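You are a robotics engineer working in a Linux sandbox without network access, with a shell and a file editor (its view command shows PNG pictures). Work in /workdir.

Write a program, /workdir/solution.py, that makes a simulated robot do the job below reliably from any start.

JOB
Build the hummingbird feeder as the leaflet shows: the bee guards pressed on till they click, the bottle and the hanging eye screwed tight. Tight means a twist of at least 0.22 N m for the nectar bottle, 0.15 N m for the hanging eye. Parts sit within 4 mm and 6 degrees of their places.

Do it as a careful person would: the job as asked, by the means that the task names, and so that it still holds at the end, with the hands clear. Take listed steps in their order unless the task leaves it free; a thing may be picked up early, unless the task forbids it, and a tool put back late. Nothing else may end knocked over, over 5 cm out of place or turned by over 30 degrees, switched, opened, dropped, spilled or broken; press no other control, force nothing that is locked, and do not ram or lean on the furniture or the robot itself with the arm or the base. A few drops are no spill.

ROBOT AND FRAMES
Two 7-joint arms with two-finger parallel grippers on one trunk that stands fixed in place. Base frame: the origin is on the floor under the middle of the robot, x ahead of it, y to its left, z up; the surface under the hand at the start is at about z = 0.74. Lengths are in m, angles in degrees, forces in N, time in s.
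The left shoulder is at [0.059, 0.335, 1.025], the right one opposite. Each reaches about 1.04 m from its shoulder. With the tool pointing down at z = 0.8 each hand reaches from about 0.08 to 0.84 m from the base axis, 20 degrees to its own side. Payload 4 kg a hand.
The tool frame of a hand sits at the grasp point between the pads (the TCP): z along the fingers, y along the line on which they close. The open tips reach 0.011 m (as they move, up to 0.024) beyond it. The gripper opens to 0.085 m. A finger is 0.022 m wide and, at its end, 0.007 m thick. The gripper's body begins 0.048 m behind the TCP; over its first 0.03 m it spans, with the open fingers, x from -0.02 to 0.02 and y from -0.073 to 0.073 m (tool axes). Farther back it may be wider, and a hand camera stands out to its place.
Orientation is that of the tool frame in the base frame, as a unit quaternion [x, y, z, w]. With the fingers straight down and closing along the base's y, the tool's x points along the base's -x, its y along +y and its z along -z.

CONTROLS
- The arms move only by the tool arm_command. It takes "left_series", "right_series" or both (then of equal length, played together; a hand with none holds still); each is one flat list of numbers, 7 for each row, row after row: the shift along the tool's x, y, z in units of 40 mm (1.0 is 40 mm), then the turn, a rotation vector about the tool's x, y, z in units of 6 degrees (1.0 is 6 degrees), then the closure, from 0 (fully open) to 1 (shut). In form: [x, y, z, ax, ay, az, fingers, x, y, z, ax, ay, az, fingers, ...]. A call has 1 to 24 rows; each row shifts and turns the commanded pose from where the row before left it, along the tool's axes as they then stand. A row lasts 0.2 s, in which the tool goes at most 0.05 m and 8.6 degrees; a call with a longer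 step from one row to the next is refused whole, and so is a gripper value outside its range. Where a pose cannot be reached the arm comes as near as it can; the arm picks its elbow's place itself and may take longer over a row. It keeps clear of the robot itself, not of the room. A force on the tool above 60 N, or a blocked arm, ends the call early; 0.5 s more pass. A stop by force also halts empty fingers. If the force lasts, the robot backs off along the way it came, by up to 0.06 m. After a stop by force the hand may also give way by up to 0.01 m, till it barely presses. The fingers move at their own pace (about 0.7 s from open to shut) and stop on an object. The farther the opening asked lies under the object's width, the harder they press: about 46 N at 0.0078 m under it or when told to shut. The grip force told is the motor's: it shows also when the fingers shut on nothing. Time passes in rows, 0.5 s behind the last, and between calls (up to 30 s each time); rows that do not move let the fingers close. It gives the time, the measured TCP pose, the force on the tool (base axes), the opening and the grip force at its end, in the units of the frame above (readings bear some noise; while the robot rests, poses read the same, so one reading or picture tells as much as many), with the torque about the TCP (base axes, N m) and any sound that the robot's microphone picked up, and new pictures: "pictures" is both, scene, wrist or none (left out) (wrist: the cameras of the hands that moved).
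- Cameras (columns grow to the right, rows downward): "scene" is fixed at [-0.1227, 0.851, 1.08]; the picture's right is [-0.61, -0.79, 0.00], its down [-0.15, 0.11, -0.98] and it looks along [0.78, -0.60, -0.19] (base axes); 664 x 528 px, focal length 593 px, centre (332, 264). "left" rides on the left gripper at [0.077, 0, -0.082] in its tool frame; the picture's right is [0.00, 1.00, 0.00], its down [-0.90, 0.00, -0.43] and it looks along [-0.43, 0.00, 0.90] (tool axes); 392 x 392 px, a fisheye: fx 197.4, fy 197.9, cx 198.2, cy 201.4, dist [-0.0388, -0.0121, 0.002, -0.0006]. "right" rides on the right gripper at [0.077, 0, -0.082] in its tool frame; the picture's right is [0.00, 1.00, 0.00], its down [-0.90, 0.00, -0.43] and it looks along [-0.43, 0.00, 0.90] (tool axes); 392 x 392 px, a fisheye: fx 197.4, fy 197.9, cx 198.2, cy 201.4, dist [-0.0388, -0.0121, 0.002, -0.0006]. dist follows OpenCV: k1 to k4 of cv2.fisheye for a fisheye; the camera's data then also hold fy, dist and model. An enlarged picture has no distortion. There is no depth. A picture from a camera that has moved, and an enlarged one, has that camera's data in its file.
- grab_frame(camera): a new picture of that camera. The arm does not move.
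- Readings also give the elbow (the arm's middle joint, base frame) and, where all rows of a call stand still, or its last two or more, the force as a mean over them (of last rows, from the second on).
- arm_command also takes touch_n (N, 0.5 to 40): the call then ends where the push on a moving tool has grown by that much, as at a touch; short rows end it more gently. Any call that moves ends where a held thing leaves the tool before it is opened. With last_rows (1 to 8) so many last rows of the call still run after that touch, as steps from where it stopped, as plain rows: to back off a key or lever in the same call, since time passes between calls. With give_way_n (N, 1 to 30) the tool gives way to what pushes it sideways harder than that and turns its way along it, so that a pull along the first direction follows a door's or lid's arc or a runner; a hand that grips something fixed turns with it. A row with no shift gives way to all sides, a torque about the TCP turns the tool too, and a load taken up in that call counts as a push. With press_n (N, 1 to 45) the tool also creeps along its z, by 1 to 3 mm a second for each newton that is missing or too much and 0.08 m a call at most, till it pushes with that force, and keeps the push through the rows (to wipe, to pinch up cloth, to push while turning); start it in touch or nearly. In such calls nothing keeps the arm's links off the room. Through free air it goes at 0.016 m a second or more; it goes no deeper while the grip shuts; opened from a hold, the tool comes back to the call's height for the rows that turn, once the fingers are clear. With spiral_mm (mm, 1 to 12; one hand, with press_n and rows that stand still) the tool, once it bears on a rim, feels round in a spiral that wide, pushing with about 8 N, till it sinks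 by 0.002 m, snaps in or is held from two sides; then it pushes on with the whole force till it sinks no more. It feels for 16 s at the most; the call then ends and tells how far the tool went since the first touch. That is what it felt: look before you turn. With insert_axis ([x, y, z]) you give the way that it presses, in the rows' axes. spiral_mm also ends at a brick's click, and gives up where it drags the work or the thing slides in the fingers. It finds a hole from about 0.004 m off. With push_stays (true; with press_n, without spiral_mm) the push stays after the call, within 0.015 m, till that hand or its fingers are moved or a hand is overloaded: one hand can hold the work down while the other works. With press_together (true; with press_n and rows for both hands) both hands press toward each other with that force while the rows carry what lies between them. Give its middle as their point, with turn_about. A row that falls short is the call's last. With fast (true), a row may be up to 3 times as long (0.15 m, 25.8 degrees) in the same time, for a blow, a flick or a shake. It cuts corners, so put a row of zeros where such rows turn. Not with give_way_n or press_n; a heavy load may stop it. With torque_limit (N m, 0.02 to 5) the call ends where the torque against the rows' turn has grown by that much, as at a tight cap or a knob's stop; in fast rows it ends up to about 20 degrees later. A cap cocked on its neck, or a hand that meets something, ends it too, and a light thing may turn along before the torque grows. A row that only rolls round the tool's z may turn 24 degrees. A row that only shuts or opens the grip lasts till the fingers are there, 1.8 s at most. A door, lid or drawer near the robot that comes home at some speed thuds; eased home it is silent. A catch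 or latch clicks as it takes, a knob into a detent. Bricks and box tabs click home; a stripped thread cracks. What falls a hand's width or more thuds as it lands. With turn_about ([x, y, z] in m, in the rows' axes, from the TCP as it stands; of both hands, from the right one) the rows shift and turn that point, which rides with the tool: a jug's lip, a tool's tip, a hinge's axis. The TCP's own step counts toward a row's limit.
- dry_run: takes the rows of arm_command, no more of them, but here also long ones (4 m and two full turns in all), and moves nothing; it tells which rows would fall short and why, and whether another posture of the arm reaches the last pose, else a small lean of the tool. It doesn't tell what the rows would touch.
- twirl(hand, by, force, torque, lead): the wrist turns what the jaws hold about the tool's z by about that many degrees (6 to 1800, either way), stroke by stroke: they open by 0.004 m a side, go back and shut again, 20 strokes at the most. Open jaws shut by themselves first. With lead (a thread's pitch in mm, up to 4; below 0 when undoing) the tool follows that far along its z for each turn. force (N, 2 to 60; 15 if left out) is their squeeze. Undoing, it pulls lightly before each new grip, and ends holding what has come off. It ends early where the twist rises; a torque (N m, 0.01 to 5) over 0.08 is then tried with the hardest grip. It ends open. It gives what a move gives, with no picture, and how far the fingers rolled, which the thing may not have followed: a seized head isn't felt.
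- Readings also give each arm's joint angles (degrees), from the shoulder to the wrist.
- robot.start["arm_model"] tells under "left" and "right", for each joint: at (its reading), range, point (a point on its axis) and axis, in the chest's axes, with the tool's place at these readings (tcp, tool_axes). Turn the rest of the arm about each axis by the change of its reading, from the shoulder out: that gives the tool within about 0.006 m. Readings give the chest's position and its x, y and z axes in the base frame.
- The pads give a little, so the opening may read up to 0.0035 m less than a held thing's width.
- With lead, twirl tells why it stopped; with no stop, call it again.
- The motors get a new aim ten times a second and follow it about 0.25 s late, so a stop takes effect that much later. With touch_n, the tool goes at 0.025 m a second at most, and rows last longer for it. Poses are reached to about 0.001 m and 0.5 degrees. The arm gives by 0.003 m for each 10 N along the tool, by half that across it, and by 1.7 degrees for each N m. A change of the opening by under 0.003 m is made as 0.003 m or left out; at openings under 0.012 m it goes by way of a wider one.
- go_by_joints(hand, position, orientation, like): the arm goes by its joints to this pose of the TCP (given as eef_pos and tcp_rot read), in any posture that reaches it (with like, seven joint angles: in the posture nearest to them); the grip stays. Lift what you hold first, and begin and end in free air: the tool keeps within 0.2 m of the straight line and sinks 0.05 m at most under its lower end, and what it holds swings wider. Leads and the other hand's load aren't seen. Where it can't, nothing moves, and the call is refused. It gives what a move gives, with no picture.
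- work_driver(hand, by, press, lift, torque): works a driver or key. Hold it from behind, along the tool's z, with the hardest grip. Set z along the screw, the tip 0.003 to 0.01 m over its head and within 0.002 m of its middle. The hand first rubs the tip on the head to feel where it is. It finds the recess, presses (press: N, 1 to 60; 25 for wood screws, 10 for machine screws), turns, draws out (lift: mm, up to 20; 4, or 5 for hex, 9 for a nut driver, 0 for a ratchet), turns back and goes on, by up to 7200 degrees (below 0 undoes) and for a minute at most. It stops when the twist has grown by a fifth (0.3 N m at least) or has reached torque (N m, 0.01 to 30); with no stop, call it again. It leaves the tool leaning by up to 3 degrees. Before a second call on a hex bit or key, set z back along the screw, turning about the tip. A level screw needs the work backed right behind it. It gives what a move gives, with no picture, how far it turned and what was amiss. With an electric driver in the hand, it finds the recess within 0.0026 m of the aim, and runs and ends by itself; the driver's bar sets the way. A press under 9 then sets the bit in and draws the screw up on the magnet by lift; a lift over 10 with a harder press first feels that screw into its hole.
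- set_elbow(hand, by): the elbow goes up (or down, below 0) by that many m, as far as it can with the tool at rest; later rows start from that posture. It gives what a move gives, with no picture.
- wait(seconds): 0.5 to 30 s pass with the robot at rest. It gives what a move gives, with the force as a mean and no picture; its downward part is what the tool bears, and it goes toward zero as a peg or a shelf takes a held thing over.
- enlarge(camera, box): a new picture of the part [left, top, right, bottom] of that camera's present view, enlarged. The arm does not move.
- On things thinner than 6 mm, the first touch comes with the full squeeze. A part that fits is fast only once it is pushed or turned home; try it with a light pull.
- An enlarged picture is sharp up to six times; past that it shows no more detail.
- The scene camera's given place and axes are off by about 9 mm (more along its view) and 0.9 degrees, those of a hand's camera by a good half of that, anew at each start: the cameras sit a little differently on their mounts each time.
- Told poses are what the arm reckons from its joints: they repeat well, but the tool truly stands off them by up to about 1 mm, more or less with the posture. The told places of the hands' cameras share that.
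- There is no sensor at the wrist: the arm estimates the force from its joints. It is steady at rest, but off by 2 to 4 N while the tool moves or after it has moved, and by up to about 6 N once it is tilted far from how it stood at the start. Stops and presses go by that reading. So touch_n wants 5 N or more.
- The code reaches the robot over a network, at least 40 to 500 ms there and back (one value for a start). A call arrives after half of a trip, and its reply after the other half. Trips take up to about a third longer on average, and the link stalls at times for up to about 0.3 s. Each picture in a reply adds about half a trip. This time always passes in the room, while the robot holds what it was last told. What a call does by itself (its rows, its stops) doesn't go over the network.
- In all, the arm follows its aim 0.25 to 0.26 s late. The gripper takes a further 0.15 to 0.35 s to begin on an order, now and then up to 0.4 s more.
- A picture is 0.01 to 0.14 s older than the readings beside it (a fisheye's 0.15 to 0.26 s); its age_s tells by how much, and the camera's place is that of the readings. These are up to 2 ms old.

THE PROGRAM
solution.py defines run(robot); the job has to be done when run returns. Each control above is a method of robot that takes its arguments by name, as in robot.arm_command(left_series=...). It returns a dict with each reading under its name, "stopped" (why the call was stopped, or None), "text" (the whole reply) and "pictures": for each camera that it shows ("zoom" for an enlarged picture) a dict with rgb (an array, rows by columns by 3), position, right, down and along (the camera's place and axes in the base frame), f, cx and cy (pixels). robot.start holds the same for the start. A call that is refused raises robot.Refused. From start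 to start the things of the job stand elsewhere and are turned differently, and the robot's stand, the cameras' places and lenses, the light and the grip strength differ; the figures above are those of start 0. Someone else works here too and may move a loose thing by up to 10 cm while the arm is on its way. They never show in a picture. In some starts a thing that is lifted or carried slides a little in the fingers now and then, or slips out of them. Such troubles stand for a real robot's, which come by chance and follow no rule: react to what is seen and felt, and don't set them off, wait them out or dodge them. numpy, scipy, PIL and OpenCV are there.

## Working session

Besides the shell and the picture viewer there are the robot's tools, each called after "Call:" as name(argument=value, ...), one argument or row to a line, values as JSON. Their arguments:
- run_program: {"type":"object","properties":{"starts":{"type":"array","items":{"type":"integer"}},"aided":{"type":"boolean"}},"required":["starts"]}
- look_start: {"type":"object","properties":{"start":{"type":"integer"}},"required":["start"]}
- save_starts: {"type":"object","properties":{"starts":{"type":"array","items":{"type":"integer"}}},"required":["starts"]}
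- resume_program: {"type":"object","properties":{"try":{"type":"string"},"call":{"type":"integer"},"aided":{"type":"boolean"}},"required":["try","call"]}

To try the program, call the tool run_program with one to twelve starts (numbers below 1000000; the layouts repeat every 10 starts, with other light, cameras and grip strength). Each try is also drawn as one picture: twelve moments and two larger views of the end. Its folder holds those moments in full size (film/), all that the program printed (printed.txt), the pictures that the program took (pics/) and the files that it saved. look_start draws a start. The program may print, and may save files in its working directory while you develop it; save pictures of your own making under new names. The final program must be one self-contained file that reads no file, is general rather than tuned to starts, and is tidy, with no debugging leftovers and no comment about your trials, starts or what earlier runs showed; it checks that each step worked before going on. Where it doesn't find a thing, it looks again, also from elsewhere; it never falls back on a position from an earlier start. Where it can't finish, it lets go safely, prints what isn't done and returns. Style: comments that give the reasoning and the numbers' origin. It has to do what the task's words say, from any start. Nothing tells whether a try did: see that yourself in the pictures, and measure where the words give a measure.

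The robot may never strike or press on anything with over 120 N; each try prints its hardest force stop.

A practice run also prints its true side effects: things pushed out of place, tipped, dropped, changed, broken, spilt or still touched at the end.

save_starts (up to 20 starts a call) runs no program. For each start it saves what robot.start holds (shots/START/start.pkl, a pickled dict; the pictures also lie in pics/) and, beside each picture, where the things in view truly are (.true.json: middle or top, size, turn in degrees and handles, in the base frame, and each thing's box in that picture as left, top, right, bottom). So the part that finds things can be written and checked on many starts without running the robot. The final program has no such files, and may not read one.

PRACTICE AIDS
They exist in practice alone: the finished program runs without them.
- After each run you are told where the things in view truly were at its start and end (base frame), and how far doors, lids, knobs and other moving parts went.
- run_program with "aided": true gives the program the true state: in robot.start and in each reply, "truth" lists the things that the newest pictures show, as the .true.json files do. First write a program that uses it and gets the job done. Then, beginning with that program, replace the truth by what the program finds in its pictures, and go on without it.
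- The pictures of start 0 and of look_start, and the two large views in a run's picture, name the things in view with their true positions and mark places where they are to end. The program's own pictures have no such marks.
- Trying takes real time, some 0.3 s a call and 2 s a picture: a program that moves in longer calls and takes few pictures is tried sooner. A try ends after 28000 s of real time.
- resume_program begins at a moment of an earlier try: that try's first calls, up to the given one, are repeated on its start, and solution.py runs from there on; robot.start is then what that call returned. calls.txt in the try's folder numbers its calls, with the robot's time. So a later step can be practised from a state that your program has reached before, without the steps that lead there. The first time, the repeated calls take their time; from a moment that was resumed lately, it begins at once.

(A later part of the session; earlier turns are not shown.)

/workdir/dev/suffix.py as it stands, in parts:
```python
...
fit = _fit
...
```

```bash
cd /workdir; cat > dev/lg.sh <<'E'
#!/bin/bash
# lg.sh run start from to : log lines between call numbers
awk -v a=$3 -v b=$4 '{ if (match($0,/^#[0-9]+/)) n=substr($0,2,RLENGTH-1)+0; else if (match($0,/fit@[0-9]+/)) n=substr($0,RSTART+4,RLENGTH-4)+0; if (n>=a && n<=b) print }' /workdir/runs/$1_start$2/log.txt | sed -E 's/ q=[-0-9,]+//; s/fit_[a-z]+>//; s/step>//; s/put_on>//; s/screw_on>//; s/fetch>//; s/>travel>go>glide/>GO/; s/ T=[-0-9.]+,[-0-9.]+,/ Tz=/; s/ oT=[-0-9.]+,[-0-9.]+,/ oTz=/' | cut -c1-${5:-200}
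E
chmod +x dev/lg.sh; dev/lg.sh 012 50 49 138
```

```text
   fit@49 calibrate GASKET s=0.97 n=268 c=535.8,269.7,744.7 lean=0 yaw=-0.9 moved=6.1,-0.5,1.7 TRUE d=1.8,-4.3,1.7 z=0.743 tilt=0 dyaw=-11
   fit@49 calibrate GASKET s=0.96 n=274 c=533.9,273.5,743.0 lean=0 yaw=-0.7 moved=0.0,-0.0,0.0 TRUE d=-0.1,-0.5,0.0 z=0.743 tilt=0 dyaw=-11
   fit@49 calibrate GASKET s=0.95 n=273 c=533.9,273.5,743.0 lean=0 yaw=-1.0 moved=0.0,-0.0,0.0 TRUE d=-0.1,-0.5,0.0 z=0.743 tilt=0 dyaw=-11
   fit@49 calibrate GASKET s=0.95 n=273 c=533.9,273.5,743.0 lean=0 yaw=-1.2 moved=0.0,-0.0,0.0 TRUE d=-0.1,-0.5,0.0 z=0.743 tilt=0 dyaw=-11
   MOUNT left 2.40,-0.51,1.40,0.45,0.18,-0.07
   PARTS 16 gua(511,224) gas(534,274) bot(580,196/90) moa(706,77) eye(637,-54/105) gua(521,-145) gua(498,55) flo(716,-46) flo(586,10) flo(551,-96) gua(818,-51) gua(764,-109) flo(692,-178) flo(659,-253
=== fit_ring after call 49 at 69 s
   plan l nectar bottle at 580,196,769 style=(45, 0, 1) side=-86 cost=2.91 -> table 565,695,740
#51 [80] make_room>relocate>take>GO l n=24 p=574.4,210.9,836.5 yaw=-77 tilt=42.9 F=1.5,1.4,1.5 Tz=-0.14 w=80.4 gf=0  
#52 [81] make_room>relocate>take>GO l n=2 p=578.7,207.3,833.6 yaw=-87 tilt=44.9 F=0.2,1.8,0.1 Tz=0.07 w=80.4 gf=0  
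   fit@54 confirm BOTTLE s=0.59 n=104 c=580.6,195.0,769.0 lean=90 yaw=94.1 moved=1.0,-0.7,0.0 fish TRUE d=0.6,-1.0,0.0 z=0.769 tilt=90 dyaw=-18
   fit@54 identify BOTTLE s=0.59 n=104 c=580.6,195.0,769.0 lean=90 yaw=94.1 moved=78.0,-73.1,0.0 fish TRUE d=0.6,-1.0,0.0 z=0.769 tilt=90 dyaw=-18
   fit@54 identify CAP s=0.00 n=50 c=583.5,199.7,855.0 lean=0 yaw=0.0 moved=3.7,1.0,0.0 fish TRUE d=3.5,3.7,86.0 z=0.769 tilt=90 dyaw=32
   plan l nectar bottle at 581,195,769 style=(45, 0, 1) side=-86 cost=2.51 -> table 565,695,740
#55 [86] make_room>relocate>take>close>feel l n=13 p=580.5,205.6,773.8 yaw=-86 tilt=44.9 F=0.6,0.5,1.8 Tz=0.02 w=80.4 gf=0  
#56 [88] make_room>relocate>take>close>grip l n=1 p=580.6,205.9,774.2 yaw=-86 tilt=45.1 F=0.7,0.7,1.6 Tz=-0.03 w=58.0 gf=42  
#58 [93] make_room>relocate>set_down>GO l n=17 p=568.9,690.1,837.4 yaw=-60 tilt=-44.8 F=0.0,-0.1,-1.7 Tz=-0.07 w=58.0 gf=42  
#59 [95] make_room>relocate>set_down>feel l n=5 p=568.0,690.1,822.5 yaw=-60 tilt=-45.0 F=-0.2,-0.2,-0.1 Tz=0.07 w=58.0 gf=42 TOUCH 
#60 [96] make_room>relocate>set_down>let_go>relax l n=1 p=568.0,690.0,822.5 yaw=-60 tilt=-45.0 F=0.0,0.1,-0.2 Tz=0.07 w=58.0 gf=42  
#61 [97] make_room>relocate>set_down>let_go>grip l n=1 p=568.0,690.0,822.5 yaw=-60 tilt=-45.0 F=-0.2,-0.1,0.0 Tz=0.06 w=79.5 gf=0  
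#62 [98] make_room>relocate>set_down>let_go>glide l n=3 p=593.5,644.9,873.7 yaw=-60 tilt=-45.1 F=0.2,-0.1,-1.4 Tz=0.13 w=79.5 gf=0  
   plan l perch ring at 742,493,747 style=(0, 0, 1) side=-28 cost=0.78 -> seat 719,258,748
#64 [102] take>GO l n=10 p=695.6,406.9,828.7 yaw=-28 tilt=0.1 F=0.0,0.1,-0.2 Tz=0.03 w=22.4 gf=0  
   fit@66 identify RING s=0.84 n=328 c=740.5,492.4,747.0 lean=0 yaw=-10.4 moved=-1.3,-0.9,0.0 fish TRUE d=0.5,0.4,0.0 z=0.747 tilt=0 dyaw=-0
   plan l perch ring at 741,492,747 style=(0, 0, 1) side=-28 cost=0.36 -> seat 719,258,748
#67 [107] take>close>feel l n=13 p=694.0,406.6,766.5 yaw=-28 tilt=0.0 F=0.0,0.7,0.2 Tz=0.04 w=22.4 gf=0  
#68 [109] take>close>grip l n=1 p=694.2,406.6,767.0 yaw=-28 tilt=0.0 F=0.1,0.8,0.2 Tz=0.04 w=7.6 gf=42  
#70 [111] line_up>GO l n=13 p=676.4,370.4,832.0 yaw=-43 tilt=-0.0 F=0.5,0.0,0.8 Tz=0.05 w=0.0 gf=31  ['stopped in row 5 (left hand): the held thing left the tool; the commanded pose is now the measure
!!! [111] perch ring: stopped in row 5 (left hand): the held thing left the tool; the commanded pose is now the measured one
#71 [112] recover>free>let_go>relax l n=1 p=676.4,369.9,832.0 yaw=-43 tilt=-0.0 F=0.4,-0.1,0.7 Tz=0.03 w=0.0 gf=32  
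#72 [113] recover>free>let_go>grip l n=1 p=676.4,369.9,832.0 yaw=-43 tilt=-0.0 F=0.4,0.0,0.7 Tz=0.04 w=22.1 gf=0  
#73 [114] recover>free>let_go>glide l n=2 p=676.1,370.4,872.9 yaw=-43 tilt=-0.0 F=0.0,-1.1,0.8 Tz=0.16 w=22.1 gf=0  
#75 [119] recover>overlook>GO l n=15 p=652.6,347.5,931.7 yaw=43 tilt=24.9 F=0.9,-0.4,1.2 Tz=0.17 w=22.1 gf=0  
   fit@76 locate BASE s=0.72 n=220 c=719.7,258.2,767.0 lean=0 yaw=1.7 moved=0.5,0.5,0.0 TRUE d=-0.3,1.2,0.0 z=0.767 tilt=0 dyaw=1
   PARTS 16 gua(511,224) gas(534,274) bot(566,692) moa(706,77) eye(637,-54/105) gua(521,-145) gua(498,55) flo(716,-46) flo(586,10) flo(551,-96) gua(818,-51) gua(764,-109) flo(692,-178) flo(659,-253) r
=== fit_ring after call 78 at 119 s
   plan l perch ring at 736,482,747 style=(0, 0, 0) side=80 cost=0.82 -> seat 720,258,748
#80 [124] take>GO l n=8 p=639.2,498.9,827.9 yaw=81 tilt=-0.1 F=1.0,-0.6,-0.2 Tz=0.07 w=22.1 gf=0  
   fit@82 identify RING s=0.87 n=323 c=735.8,480.6,747.0 lean=0 yaw=-10.1 moved=0.2,0.4,0.0 fish TRUE d=-0.2,0.6,0.0 z=0.747 tilt=0 dyaw=-0
   plan l perch ring at 736,481,747 style=(0, 0, 0) side=80 cost=0.31 -> seat 720,258,748
#83 [128] take>close>feel l n=13 p=639.7,497.4,767.7 yaw=80 tilt=0.3 F=0.0,0.9,-0.1 Tz=0.13 w=22.1 gf=0  
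#84 [130] take>close>grip l n=1 p=639.7,497.3,767.7 yaw=80 tilt=0.3 F=0.1,0.8,0.0 Tz=0.11 w=7.6 gf=42  
#86 [133] line_up>GO l n=10 p=621.4,253.8,828.6 yaw=92 tilt=0.4 F=0.7,0.8,-0.3 Tz=0.07 w=7.6 gf=41  
   fit@87 locate BASE s=0.84 n=122 c=718.2,257.7,767.0 lean=0 yaw=1.7 moved=-1.6,-0.4,0.0 fish TRUE d=-1.8,0.7,0.0 z=0.767 tilt=0 dyaw=1
   fit@88 line_up RING s=0.89 n=265 c=718.8,257.8,810.0 lean=0 yaw=2.5 moved=-0.4,1.0,2.0 fish TRUE d=-0.2,-0.2,2.0 z=0.808 tilt=0 dyaw=1
   fit@89 line_up POSTS s=0.67 n=48 c=718.7,257.4,792.0 lean=0 yaw=1.0 moved=0.5,-0.3,0.0 fish TRUE d=-1.3,0.4,25.0 z=0.767 tilt=0 dyaw=0
#90 [136] insert>glide l n=4 p=622.0,256.7,801.3 yaw=90 tilt=0.5 F=0.1,-0.1,0.4 Tz=0.11 w=7.6 gf=42  
#91 [137] insert>glide l n=2 p=621.1,255.1,798.7 yaw=90 tilt=0.5 F=0.3,0.4,0.7 Tz=0.30 w=7.6 gf=42  
#92 [138] insert>glide l n=2 p=620.9,256.0,797.2 yaw=90 tilt=0.5 F=0.4,-0.3,0.4 Tz=0.13 w=7.6 gf=42  
#93 [140] insert>feel l n=8 p=621.6,255.0,775.1 yaw=90 tilt=0.4 F=-0.2,-0.8,0.3 Tz=0.07 w=7.6 gf=42 TOUCH 
#94 [141] let_go>relax l n=1 p=621.7,255.0,775.2 yaw=90 tilt=0.4 F=-0.1,-0.7,0.1 Tz=0.07 w=7.6 gf=42  
#95 [143] let_go>grip l n=1 p=621.9,254.3,775.1 yaw=90 tilt=0.2 F=-0.2,-0.7,0.1 Tz=0.13 w=20.4 gf=0  
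#96 [144] let_go>glide l n=2 p=622.0,254.9,815.8 yaw=90 tilt=0.2 F=0.9,-0.2,0.4 Tz=0.27 w=20.4 gf=0  
#98 [148] travel>go>glide l n=17 p=649.4,264.9,861.0 yaw=-7 tilt=45.0 F=2.9,-1.1,2.8 Tz=0.17 w=20.4 gf=0  
   fit@99 locate RING s=0.56 n=463 c=720.2,255.6,755.0 lean=0 yaw=1.9 moved=2.0,-2.1,0.0 TRUE d=0.2,-0.4,0.0 z=0.755 tilt=0 dyaw=1
   fit@100 fit_ring RING s=0.46 n=470 c=720.7,255.6,755.0 lean=0 yaw=1.6 moved=0.5,0.0,0.0 TRUE d=0.7,-0.4,0.0 z=0.755 tilt=0 dyaw=1
   fit@100 fit_ring POSTS s=0.77 n=77 c=720.1,256.5,792.0 lean=0 yaw=0.8 moved=-0.1,0.9,0.0 TRUE d=0.1,-0.5,25.0 z=0.767 tilt=0 dyaw=-0
=== fit_gasket after call 100 at 148 s
#102 [152] draw_near>GO l n=5 p=687.2,261.1,879.6 yaw=-7 tilt=25.1 F=0.4,-0.2,3.3 Tz=0.27 w=20.4 gf=0  
   fit@103 locate RING s=0.51 n=499 c=720.5,255.9,755.0 lean=0 yaw=1.4 moved=-0.2,0.3,0.0 TRUE d=0.5,-0.1,0.0 z=0.755 tilt=0 dyaw=0
#105 [155] draw_near>hold_feeder>close>GO l n=4 p=716.0,257.2,846.7 yaw=-7 tilt=19.7 F=1.2,0.6,1.1 Tz=0.12 w=34.4 gf=0  
#106 [158] draw_near>hold_feeder>close>feel l n=9 p=716.0,257.2,807.6 yaw=-7 tilt=20.0 F=1.9,-0.6,2.0 Tz=0.12 w=34.4 gf=0  
#107 [159] draw_near>hold_feeder>close>grip l n=1 p=716.0,257.3,807.7 yaw=-7 tilt=20.0 F=2.0,-0.9,2.0 Tz=0.10 w=25.5 gf=24  
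#108 [161] draw_near>glide l n=4 p=692.0,260.0,807.6 yaw=-7 tilt=20.0 F=1.0,-0.6,1.9 Tz=0.09 w=25.5 gf=24  
#109 [162] draw_near>let_go>relax l n=1 p=692.3,260.0,807.6 yaw=-7 tilt=20.0 F=1.4,-0.2,2.0 Tz=0.11 w=25.5 gf=24  
#110 [163] draw_near>let_go>grip l n=1 p=692.2,260.0,807.6 yaw=-7 tilt=20.0 F=1.2,-0.3,1.9 Tz=0.10 w=33.9 gf=0  
#111 [164] draw_near>let_go>glide l n=2 p=692.6,260.0,848.2 yaw=-7 tilt=20.0 F=1.6,-0.6,1.6 Tz=0.12 w=33.9 gf=0  
   fit@112 locate RING s=0.70 n=402 c=696.5,258.1,755.0 lean=0 yaw=2.0 moved=-0.6,-0.5,0.0 TRUE d=0.5,-0.9,0.0 z=0.755 tilt=0 dyaw=-0
   plan l gasket at 534,274,743 style=(10, 0, 0) side=0 cost=0.55 -> seat 696,259,770
#114 [168] take>GO l n=6 p=530.1,288.8,826.9 yaw=-0 tilt=10.2 F=1.6,0.9,0.2 Tz=0.09 w=19.9 gf=0  
   fit@116 identify GASKET s=0.98 n=292 c=533.8,273.7,743.0 lean=0 yaw=0.0 moved=-0.7,-0.2,0.0 TRUE d=-0.2,-0.3,0.0 z=0.743 tilt=0 dyaw=-10
   plan l gasket at 534,274,743 style=(10, 0, 0) side=0 cost=0.15 -> seat 696,259,770
#117 [172] take>close>feel l n=13 p=530.0,287.3,766.9 yaw=0 tilt=10.0 F=1.5,0.0,1.8 Tz=0.12 w=19.9 gf=0  
#118 [173] take>close>grip l n=1 p=530.1,287.5,767.1 yaw=0 tilt=10.1 F=1.6,0.2,2.1 Tz=0.12 w=10.4 gf=23  
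#120 [176] line_up>GO l n=8 p=660.1,262.1,830.6 yaw=16 tilt=10.0 F=0.6,0.6,1.1 Tz=0.11 w=10.4 gf=23  
   fit@121 locate RING s=0.72 n=379 c=696.6,259.5,755.0 lean=0 yaw=1.3 moved=0.1,1.4,0.0 fish TRUE d=0.6,0.5,0.0 z=0.755 tilt=0 dyaw=-1
   fit@122 line_up GASKET s=0.95 n=267 c=667.0,249.0,806.5 lean=0 yaw=16.3 moved=-0.4,-0.8,0.0 TRUE d=0.0,-0.0,-0.5 z=0.807 tilt=0 dyaw=-8
   fit@123 line_up NECK s=0.67 n=224 c=697.1,259.9,790.0 lean=0 yaw=0.5 moved=1.1,-0.5,0.0 TRUE d=0.1,0.9,23.0 z=0.767 tilt=0 dyaw=-1
#124 [178] insert>glide l n=4 p=690.1,273.6,822.2 yaw=16 tilt=10.1 F=1.2,0.3,1.3 Tz=0.08 w=10.4 gf=23  
#125 [180] insert>glide l n=2 p=690.9,272.7,820.2 yaw=16 tilt=10.1 F=0.8,0.5,1.0 Tz=0.09 w=10.4 gf=23  
#126 [181] insert>glide l n=2 p=689.7,273.3,818.3 yaw=16 tilt=10.1 F=1.2,0.1,1.3 Tz=0.07 w=10.4 gf=23  
#127 [182] insert>feel l n=2 p=690.1,273.2,815.8 yaw=16 tilt=10.1 F=-0.2,0.1,4.4 Tz=0.16 w=10.4 gf=23  
#128 [183] let_go>relax l n=1 p=690.1,273.1,815.9 yaw=16 tilt=10.1 F=0.8,-0.1,1.6 Tz=0.18 w=10.4 gf=23  
#129 [184] let_go>grip l n=1 p=690.0,273.1,815.8 yaw=15 tilt=10.1 F=1.0,-0.1,1.5 Tz=0.23 w=17.6 gf=0  
#130 [185] let_go>glide l n=2 p=690.1,272.8,856.7 yaw=16 tilt=10.0 F=0.6,0.1,1.2 Tz=0.20 w=17.6 gf=0  
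   fit@131 locate RING s=0.60 n=446 c=696.4,259.1,755.0 lean=0 yaw=1.2 moved=-0.2,-0.4,0.0 TRUE d=0.4,0.1,0.0 z=0.755 tilt=0 dyaw=-1
#133 [189] touch_down>GO l n=7 p=696.0,260.0,823.7 yaw=-6 tilt=-0.2 F=-0.5,0.5,0.7 Tz=0.12 w=32.5 gf=0  
#134 [190] touch_down>grip l n=1 p=696.1,260.1,824.0 yaw=-6 tilt=-0.2 F=-0.5,0.6,0.6 Tz=0.12 w=32.5 gf=0  
#135 [192] touch_down>feel l n=6 p=696.4,260.9,799.2 yaw=-7 tilt=0.4 F=-0.3,0.7,4.7 Tz=0.09 w=32.8 gf=0  
#136 [193] glide l n=3 p=695.9,260.1,845.8 yaw=-7 tilt=0.2 F=0.9,1.4,0.1 Tz=0.13 w=32.5 gf=0  
   fit@137 locate RING s=0.53 n=475 c=696.3,258.6,755.0 lean=0 yaw=2.1 moved=-0.2,-0.5,0.0 TRUE d=0.3,-0.4,0.0 z=0.755 tilt=0 dyaw=0
   fit@138 check GASKET s=0.59 n=331 c=696.4,259.1,773.0 lean=0 yaw=16.3 moved=0.7,-0.3,0.0 TRUE d=-0.6,0.1,0.0 z=0.773 tilt=0 dyaw=6
=== fit_flower after call 138 at 193 s
   plan l flower at 716,-46,747 style=(28, 0, 1) side=-48 cost=0.40 -> seat 658,286,770
```

```bash
cd /workdir; cat src/4_room.py
```

```text
# ------------------------------------------------------ parts on the table

@dataclass(frozen=True)
class Grip:
    """One way to hold a part, in mm."""
    at: float           # height on the part's axis at which the pads bear
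    depth: float        # how far under that point their lowest corner goes
    width: float        # the opening on the part
    wide: float         # the opening that goes round it
    tight: float        # the opening asked to hold it
    aside: float = 0    # a ring is taken by its wall, this far from its axis
    first: float = 0    # the camera stands at this angle to the part's x ...
    step: float = 15    # ... plus a multiple of this
    tilts: tuple = (28, 36, 20, 10, 0)   # best first: at 28 the camera looks straight down on the part's place
    banks: tuple = (0,)   # the hand may lean this far sideways round a lying part, to reach farther


@dataclass(frozen=True)
class Fitting:
    """How a part goes on the feeder, in mm; the heights are those of its foot over the table."""
    spigot: Shape       # what it goes over
    top: float          # the top of that
    entered: float      # under this height it has gone over it, and does not stand on its rim
    seat: float
    clear: float        # it is measured at this height ...
    short: float        # ... and this far short of its place, so that the camera sees both
    release: float      # the opening that lets go of it without touching its neighbours
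    pace: float = 4     # it is lowered by this much a row; a narrow hole wants time to centre it


@dataclass(eq=False)
class Kind:
    name: str
    shape: Shape
    colour: str         # the patch of colour by which it is found
    count: int
    leans: tuple        # the leans at which it comes to rest, the likeliest first
    fitting: Fitting = None
    upright: Grip = None
    lying: tuple = ()     # best first
    anchor: Grip = None   # holds the whole feeder by it, from the side

    def face(self, pose):
        """What can be seen of it from above at that pose."""
        return CAP if self.shape is BOTTLE and pose.lean < 20 else self.shape


# Hollow plastic and rubber are squeezed by 2 to 3 mm, solid parts as hard as the hand can.
BASE_KIND = Kind('feeder base', BASE, 'red', 1, (0,), anchor=Grip(46, 5, 26, 34, 20, tilts=(20, 10, 28, 36)))
RING_KIND = Kind('perch ring', RING, 'green', 1, (0,), Fitting(POSTS, 30, 12, 8, 62, 0, 20),
                 Grip(8, 5, 7.6, 22, 0, 97.8, 18, 36, (0, 10, 20, 28)))
GASKET_KIND = Kind('gasket', GASKET, 'black', 1, (0,), Fitting(NECK, 50, 56, 30, 64, 30, 18),
                   Grip(6, 4.8, 10.5, 20, 4.5, 13.9, tilts=(0, 10)))
FLOWER_KIND = Kind('flower', FLOWER, 'white', 5, (0, 180, 60), Fitting(POST, 54, 34, 30, 63, 22, 38),
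                   Grip(12, 8, 31, 45, 28, 0, 18, 36), (Grip(12, 8, 31, 45, 28),))
GUARD_KIND = Kind('bee guard', GUARD, 'yellow', 5, (0, 90, 155), Fitting(POST, 54, 48.5, 44.5, 63, 22, 25, 2.5),
                  Grip(9, 6.3, 15.2, 30, 0), (Grip(11, 6.5, 15.2, 30, 0),),
                  Grip(6.2, 4.2, 15.2, 28, 0, tilts=(70, 60)))
BOTTLE_KIND = Kind('nectar bottle', BOTTLE, 'clear', 1, (90, 0), Fitting(NECK, 50, 46, 36, 70, 50, 72),
                   Grip(100, 10, 58, 78, 0, tilts=(0,)),
                   (Grip(80, 17, 58, 80, 0), Grip(80, 9, 58, 74, 0, banks=(0, 20, -20))),
                   Grip(48, 4.4, 58, 78, 0, tilts=(80, 70, 60)))
MOAT_KIND = Kind('ant moat', MOAT, 'red', 1, (0, 180, 85), Fitting(STUD, 181, 155, 151, 190, 40, 70),
                 Grip(15, 10, 53, 70, 50), (Grip(13, 10, 53, 70, 50),))
EYE_KIND = Kind('hanging eye', EYE, 'yellow', 1, (105, 0), Fitting(STUD, 181, 177, 171, 190, 20, 42, 2.5),
                Grip(28, 10, 5.2, 24, 0, 0, 90, 180, (0,)),
                (Grip(28, 4.1, 29.9, 48, 26), Grip(4.6, 2, 21.2, 29, 0, banks=(22, -22))))
KINDS = [BOTTLE_KIND, BASE_KIND, RING_KIND, MOAT_KIND, EYE_KIND, GUARD_KIND, FLOWER_KIND, GASKET_KIND]


@dataclass(eq=False)
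class Part:
    kind: Kind
    pose: Pose
    sharpness: float = 0   # pixels per metre in the picture that gave its pose
    seat: Pose = None      # its pose on the base, once it is there
    wound: float = 0       # how far it has been screwed on
    done: bool = False     # checked, and clicked or tight if it has to be

    @property
    def middle(self):
        return self.pose(self.kind.shape.middle)

    @property
    def points(self):
        return self.pose(self.kind.shape.corners)

    @property
    def floor(self):
        return self.points[:, 2].min()


def identify(view, kind, pixel, floor, reach, best=Fit(None)):
    """Fits that kind of part round that pixel, in whichever of its resting poses suits best."""
    shape = kind.shape
    for lean in kind.leans:
        if best.support > 0.75:
            break
        guess = shape.resting(view.meet(pixel, shape.resting(UP, floor, lean)(shape.middle)[2]), floor, lean)
        if lean % 180:
            turns = np.arange(0, 360, 15)
        else:
            turns = np.arange(-0.5, 0.5, 1 / 12) * shape.period if shape.period else (0,)
        found = fit(view, kind.face(guess), guess, reach, turns)
        if found.support > best.support + 0.08:   # an unlikelier pose has to be clearly better
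            best = found
    return best


class Room:
    """The table as the cameras saw it: its top, the leaflet and the parts."""
    CELL, CORNER, CELLS = 0.0025, np.array([0.25, -0.7]), np.array([380, 660])

    def __init__(self):
        self.forget()

    def forget(self):
        self.parts = []
        self.wood = np.zeros(self.CELLS // 4, bool)
        self.paper = np.zeros(self.CELLS // 4, bool)
        self.top = np.zeros(self.CELLS, np.uint8)
        self.fixed = np.full(self.CELLS, TABLE, np.float32)

    def loose(self, kind=None):
        return [part for part in self.parts if part.seat is None and kind in (None, part.kind)]

    def mounted(self, *kinds):
        return [part for part in self.parts if part.seat is not None and part.kind in kinds]

    def one(self, kind):
        """The best-seen part of that kind, if there is any."""
        found = [part for part in self.parts if part.kind is kind]
        return max(found, key=lambda part: (part.seat is not None, part.sharpness), default=None)

    def cells(self, points):
        index = np.clip(((points[..., :2] - self.CORNER) / self.CELL).astype(int), 0, self.CELLS - 1)
        return index[..., 0], index[..., 1]

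    def grid(self, every):
        """The middles of squares that many cells wide, on the table."""
        xs, ys = (self.CORNER[k] + self.CELL * every * (np.arange(self.CELLS[k] // every) + 0.5) for k in (0, 1))
        return np.stack(np.meshgrid(xs, ys, [TABLE], indexing='ij'), axis=-1)[:, :, 0]

    def chart(self, view):
        """Adds a view from high up to the map of the table top and the leaflet."""
        pixels = view.project(self.grid(4))
        seen = view.sees(pixels)
        self.wood |= seen & (pick(view.tint('wood'), pixels) > 0.5)
        self.paper |= seen & (pick(view.tint('white'), pixels) > 0.7) & (pick(view.smooth[..., 1], pixels) > 100)
        solid = cv2.morphologyEx(self.wood.astype(np.uint8), cv2.MORPH_OPEN, np.ones((3, 3), np.uint8))
        top = np.zeros_like(solid)
        if solid.any():
            cv2.fillConvexPoly(top, cv2.convexHull(cv2.findNonZero(solid)), 1)
        # The leaflet is the one white thing wider than 19 cm. It is 0.26 m high and leans back at 60 to 65 degrees.
        paper = cv2.morphologyEx((self.paper & ~self.wood).astype(np.uint8), cv2.MORPH_CLOSE, np.ones((3, 3), np.uint8))
        paper = np.maximum.accumulate(cv2.morphologyEx(paper & top, cv2.MORPH_OPEN, np.ones((3, 19), np.uint8)), axis=0)
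        height = np.minimum(2.2 * 4 * self.CELL * np.cumsum(paper, axis=0), 0.28)
        self.fixed = (TABLE + np.kron(height, np.ones((4, 4)))).astype(np.float32)
        self.top = np.kron(top, np.ones((4, 4), np.uint8))

    def relief(self, margin, parts):
        """Height of the leaflet and of these parts over each cell, spread sideways by the margin."""
        heights = self.fixed.copy()
        solids = [part.pose(solid) for part in parts for solid in part.kind.shape.pieces]
        for solid in sorted(solids, key=lambda corners: corners[:, 2].max()):
            hull = cv2.convexHull(((solid[:, 1::-1] - self.CORNER[::-1]) / self.CELL * 8 - 4).astype(np.int32))
            cv2.fillConvexPoly(heights, hull, float(solid[:, 2].max()) + 2 * MM, shift=3)
        width = 2 * int(round(margin / self.CELL)) + 1
        return cv2.dilate(heights, cv2.getStructuringElement(cv2.MORPH_ELLIPSE, (width, width)))

    def headroom(self, relief, points):
        """How far the points stay above the relief."""
        return float((points[:, 2] - relief[self.cells(points)]).min())

    def others(self, *parts):
        return [part for part in self.parts if part not in parts]

    def move_base(self, pose):
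        self.one(BASE_KIND).pose = pose
        for part in self.parts:
            if part.seat is not None:
                part.pose = pose @ part.seat

    def notice(self, view, held=None):
        """Brings the list of loose parts up to date from that view."""
        wood = view.tint('wood') > 0.5
        bare = wood & (view.tint('black') < 0)
        for part in self.loose():
            scale = view.scale(part.middle)
            if part is not held and scale > 600 and view.sees(view.project(part.points)).all():
                if bare[view.paint(part.kind.shape.pieces, part.pose, int(0.006 * scale)) > 0].mean() > 0.96:
                    self.parts.remove(part)   # it is no longer where it was
        for colour in dict.fromkeys(kind.colour for kind in KINDS):
            for patch in view.patches(colour):
                if not self.explains(view, patch, colour, held):
                    self.add(self.recognise(view, patch, colour, wood), held)

    def explains(self, view, patch, colour, held):
        """Whether a known part covers the patch, and another look at it would tell nothing new."""
        pixel = np.argwhere(patch).mean(axis=0)[::-1]
        for part in self.parts:
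            scale, shape = view.scale(part.middle), part.kind.shape
            if np.linalg.norm(view.project(part.middle) - pixel) > 1.5 * shape.radius * scale:
                continue
            sharper = part.kind.colour == colour and part.seat is None and scale > 1.4 * part.sharpness
            if (part is held or not sharper) and (colour in shape.solids or part.kind is BOTTLE_KIND):
                if view.paint(shape.pieces, part.pose, 1 + int(3 * MM * scale))[patch].mean() > 0.85:
                    return True
        return False

    def recognise(self, view, patch, colour, wood):
        """The part that shows as that patch, if any."""
        hull = cv2.convexHull(cv2.findNonZero(patch.astype(np.uint8)))
        filled = cv2.fillConvexPoly(np.zeros(patch.shape, np.uint8), hull, 1)
        pixel = np.argwhere(filled).mean(axis=0)[::-1]
        base, floor = self.one(BASE_KIND), TABLE
        if base and colour in ('white', 'yellow', 'black'):
            if apart(view.meet(pixel, TABLE + DECK + 0.006), base.pose.p) < DECK_RADIUS:
                floor += DECK
        place = view.meet(pixel, floor + 0.01)
        scale = view.scale(place)
        # Wood round the patch tells a part from its picture on the leaflet and from things on the floor.
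        border = (cv2.dilate(filled, np.ones((11, 11), np.uint8)) > filled) & (view.hidden == 0)
        if floor == TABLE and (not border.any() or wood[border].mean() < 0.25 or self.fixed[self.cells(place)] > 0.8):
            return None
        best, best_score = None, 0.33
        for kind in KINDS:
            # Under 14 pixels across, a guard cannot be told from the eye's nut.
            if kind.colour != colour or 2 * kind.shape.radius * scale < 14 or scale < 280:
                continue
            nominal = view.paint(kind.shape.pieces, kind.shape.resting(place, floor, kind.leans[0])).sum()
            if not 0.4 < filled.sum() / max(nominal, 1) < 2.6:
                continue
            found = identify(view, kind, pixel, floor, 0.3 * kind.shape.radius + 0.002)
            if found.pose and view.sees(view.project(found.pose(kind.shape.corners))).mean() > 0.7:
                covered = view.paint(kind.shape.pieces, found.pose, 1)[patch].mean()
                coloured = np.mean(view.tint(colour)[view.paint(kind.shape.solids[colour], found.pose) > 0] > 0.35)
                score = found.support * covered ** 2 * min(1, coloured / 0.7) ** 2
                if score > best_score:
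                    best, best_score = Part(kind, found.pose, scale), score
        return best

    def add(self, new, held):
        """Enters a sighting, as the part that was known at that place if there is one."""
        if new is None or len(self.mounted(new.kind)) == new.kind.count:
            return
        for part in self.parts:
            near = max(0.015, 0.6 * new.kind.shape.radius)
            if part.kind is new.kind and apart(part.middle, new.middle) < near:
                better = new.sharpness > 0.7 * part.sharpness or apart(part.middle, new.middle) > 0.008
                if better and part.seat is None and part is not held:
                    part.pose, part.sharpness = new.pose, new.sharpness
                return
        self.parts.append(new)
```

```bash
cd /workdir; dev/lg.sh 012 50 209 266 170 | grep -v -E 'identify FLOWER s=0.[0-3]'
```

```text
   fit@209 check FLOWER s=0.85 n=228 c=742.3,259.8,777.0 lean=0 yaw=73.0 moved=0.1,-1.3,0.0 TRUE d=-0.7,-0.2,0.0 z=0.777 tilt=0 dyaw=-0
=== fit_flower after call 209 at 278 s
   plan l flower at 692,-178,747 style=(36, 0, 1) side=-50 cost=1.17 -> seat 710,304,770
#211 [284] take>GO l n=13 p=685.8,-171.9,829.0 yaw=-50 tilt=35.9 F=1.6,0.3,2.3 Tz=0.05 w=44.5 gf=0  
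   fit@213 identify FLOWER s=0.95 n=204 c=691.0,-178.4,747.0 lean=0 yaw=-32.3 moved=-1.1,-0.3,0.0 TRUE d=0.0,-0.4,0.0 z=0.747 tilt=0 dyaw=1
   plan l flower at 691,-178,747 style=(36, 0, 1) side=-50 cost=0.77 -> seat 710,304,770
#214 [288] take>close>feel l n=13 p=686.7,-172.7,770.5 yaw=-51 tilt=36.1 F=1.6,0.3,3.0 Tz=-0.06 w=44.5 gf=0  
#215 [290] take>close>grip l n=1 p=687.1,-172.3,770.4 yaw=-51 tilt=36.1 F=1.5,0.3,2.9 Tz=-0.07 w=30.5 gf=20  
#217 [295] line_up>GO l n=17 p=708.9,334.3,834.9 yaw=-90 tilt=36.1 F=0.1,0.1,1.0 Tz=0.24 w=30.5 gf=19  
   fit@218 locate RING s=0.32 n=420 c=696.6,258.0,755.0 lean=0 yaw=1.3 moved=-0.3,-1.6,0.0 TRUE d=0.6,-1.0,0.0 z=0.755 tilt=0 dyaw=0
#220 [299] line_up>track>go>glide l n=15 p=664.0,263.8,959.6 yaw=-7 tilt=25.0 F=0.9,0.3,1.2 Tz=0.03 w=30.5 gf=20  
   fit@221 locate RING s=0.99 n=171 c=697.3,259.3,755.0 lean=0 yaw=1.4 moved=0.3,-0.2,0.0 TRUE d=1.3,0.3,0.0 z=0.755 tilt=0 dyaw=0
   fit@222 locate RING s=0.62 n=438 c=697.3,259.2,755.0 lean=0 yaw=1.4 moved=0.1,-0.2,0.0 TRUE d=1.3,0.2,0.0 z=0.755 tilt=0 dyaw=0
#224 [305] line_up>GO l n=16 p=710.2,333.0,832.8 yaw=-90 tilt=36.0 F=-0.1,0.7,1.0 Tz=0.08 w=30.5 gf=19  
   fit@225 locate RING s=0.39 n=419 c=696.5,257.4,755.0 lean=0 yaw=1.2 moved=-0.8,-1.8,0.0 TRUE d=0.5,-1.6,0.0 z=0.755 tilt=0 dyaw=0
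#227 [309] line_up>track>go>glide l n=15 p=664.5,264.3,960.1 yaw=-7 tilt=25.1 F=1.8,0.5,2.1 Tz=0.14 w=30.5 gf=19  
   fit@228 locate RING s=1.00 n=164 c=697.3,259.1,755.0 lean=0 yaw=1.4 moved=-0.1,-0.1,0.0 TRUE d=1.3,0.1,0.0 z=0.755 tilt=0 dyaw=0
   fit@229 locate RING s=0.63 n=438 c=697.2,258.8,755.0 lean=0 yaw=1.4 moved=-0.1,-0.2,0.0 TRUE d=1.2,-0.2,0.0 z=0.755 tilt=0 dyaw=0
#231 [314] line_up>GO l n=16 p=710.0,332.9,832.8 yaw=-89 tilt=36.1 F=0.3,0.8,0.8 Tz=0.00 w=30.5 gf=19  
   fit@232 locate RING s=0.36 n=409 c=696.5,257.7,755.0 lean=0 yaw=1.2 moved=-0.7,-1.2,0.0 TRUE d=0.5,-1.3,0.0 z=0.755 tilt=0 dyaw=0
#234 [319] line_up>track>go>glide l n=15 p=663.3,263.4,959.8 yaw=-7 tilt=25.1 F=1.5,0.2,1.4 Tz=0.07 w=30.5 gf=20  
   fit@235 locate RING s=0.99 n=169 c=697.5,259.2,755.0 lean=0 yaw=1.5 moved=0.4,0.4,0.0 TRUE d=1.5,0.2,0.0 z=0.755 tilt=0 dyaw=0
   fit@236 locate RING s=0.64 n=440 c=697.2,258.9,755.0 lean=0 yaw=1.5 moved=-0.3,-0.4,0.0 TRUE d=1.2,-0.1,0.0 z=0.755 tilt=0 dyaw=0
!!! [319] flower: the feeder does not stay in its place
#238 [323] recover>free>set_down>GO l n=10 p=589.1,95.1,784.0 yaw=0 tilt=36.1 F=1.9,-0.1,2.7 Tz=0.25 w=30.5 gf=19  
#239 [325] recover>free>set_down>feel l n=5 p=588.4,94.6,770.1 yaw=0 tilt=36.1 F=1.7,1.0,4.3 Tz=0.03 w=30.5 gf=19 TOUCH 
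#240 [326] recover>free>set_down>let_go>relax l n=1 p=588.6,94.7,770.1 yaw=0 tilt=36.1 F=1.8,1.0,3.9 Tz=0.02 w=30.5 gf=19  
#241 [328] recover>free>set_down>let_go>grip l n=1 p=588.6,94.7,770.1 yaw=0 tilt=36.1 F=1.8,1.0,3.7 Tz=0.03 w=44.8 gf=0  
#242 [329] recover>free>set_down>let_go>glide l n=2 p=588.4,94.4,810.3 yaw=0 tilt=36.1 F=2.6,-0.3,2.4 Tz=0.15 w=44.8 gf=0  
#244 [334] recover>overlook>GO l n=10 p=641.3,286.3,932.5 yaw=-47 tilt=25.1 F=1.7,0.1,0.9 Tz=0.03 w=44.8 gf=0  
   fit@245 locate RING s=0.40 n=629 c=696.5,258.8,755.0 lean=0 yaw=1.2 moved=-0.8,-0.1,0.0 TRUE d=0.5,-0.2,0.0 z=0.755 tilt=0 dyaw=0
#247 [338] recover>overlook>track>go>glide l n=8 p=664.4,263.7,959.4 yaw=-7 tilt=25.0 F=1.0,-0.2,1.3 Tz=0.23 w=44.8 gf=0  
   fit@248 locate RING s=0.97 n=211 c=696.9,259.4,755.0 lean=0 yaw=1.3 moved=-0.3,0.6,0.0 TRUE d=0.9,0.4,0.0 z=0.755 tilt=0 dyaw=0
   fit@249 locate RING s=0.56 n=570 c=697.0,259.0,755.0 lean=0 yaw=1.3 moved=0.1,-0.4,0.0 TRUE d=1.0,-0.0,0.0 z=0.755 tilt=0 dyaw=0
   PARTS 16 gua(511,224) bot(566,692) moa(706,77) eye(637,-54/105) gua(521,-145) gua(498,55) gua(818,-51) gua(764,-109) flo(597,95) flo(659,-253)
=== fit_flower after call 251 at 338 s
   plan l flower at 597,95,747 style=(28, 0, 0) side=-43 cost=0.71 -> seat 659,232,770
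#253 [342] take>GO l n=8 p=591.4,99.2,829.6 yaw=-43 tilt=28.1 F=-0.1,0.6,2.1 Tz=0.18 w=44.8 gf=0  
   fit@255 identify FLOWER s=0.95 n=205 c=595.1,94.6,747.0 lean=0 yaw=18.5 moved=-0.9,-0.2,0.0 TRUE d=0.1,-0.4,0.0 z=0.747 tilt=0 dyaw=0
   plan l flower at 595,95,747 style=(28, 0, 0) side=-36 cost=0.30 -> seat 659,232,770
#256 [344] take>close>GO l n=2 p=589.7,98.7,830.6 yaw=-36 tilt=27.7 F=1.2,0.1,1.9 Tz=0.19 w=44.8 gf=0  
#257 [348] take>close>feel l n=13 p=589.3,98.8,769.8 yaw=-35 tilt=28.1 F=0.8,0.4,1.9 Tz=0.10 w=44.8 gf=0  
#258 [349] take>close>grip l n=1 p=589.3,98.9,769.7 yaw=-35 tilt=28.1 F=0.8,0.3,1.9 Tz=0.09 w=27.7 gf=0  
!!! [349] flower: the fingers missed the flower
#259 [350] recover>free>let_go>relax l n=1 p=589.3,98.9,769.7 yaw=-35 tilt=28.1 F=0.8,0.4,2.0 Tz=0.10 w=27.7 gf=0  
#260 [352] recover>free>let_go>grip l n=1 p=589.3,98.9,769.8 yaw=-35 tilt=28.1 F=0.9,0.2,1.4 Tz=0.16 w=44.8 gf=0  
#261 [353] recover>free>let_go>glide l n=2 p=588.9,99.4,810.1 yaw=-35 tilt=28.2 F=0.5,0.2,1.0 Tz=0.20 w=44.8 gf=0  
#263 [356] recover>overlook>GO l n=8 p=604.5,66.5,931.5 yaw=-64 tilt=5.2 F=0.4,1.0,0.7 Tz=0.07 w=44.8 gf=0  
   fit@264 locate RING s=0.91 n=117 c=697.9,260.4,755.0 lean=0 yaw=1.4 moved=1.0,1.4,0.0 fish TRUE d=1.9,1.4,0.0 z=0.755 tilt=0 dyaw=0
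   PARTS 16 gua(511,224) bot(566,692) moa(706,77) eye(637,-54/105) gua(521,-145) gua(498,55) gua(818,-51) gua(764,-109) flo(659,-253) flo(537,76)
=== fit_flower after call 266 at 356 s
   plan l flower at 537,76,747 style=(36, 0, 1) side=-0 cost=1.52 -> seat 660,234,770
```

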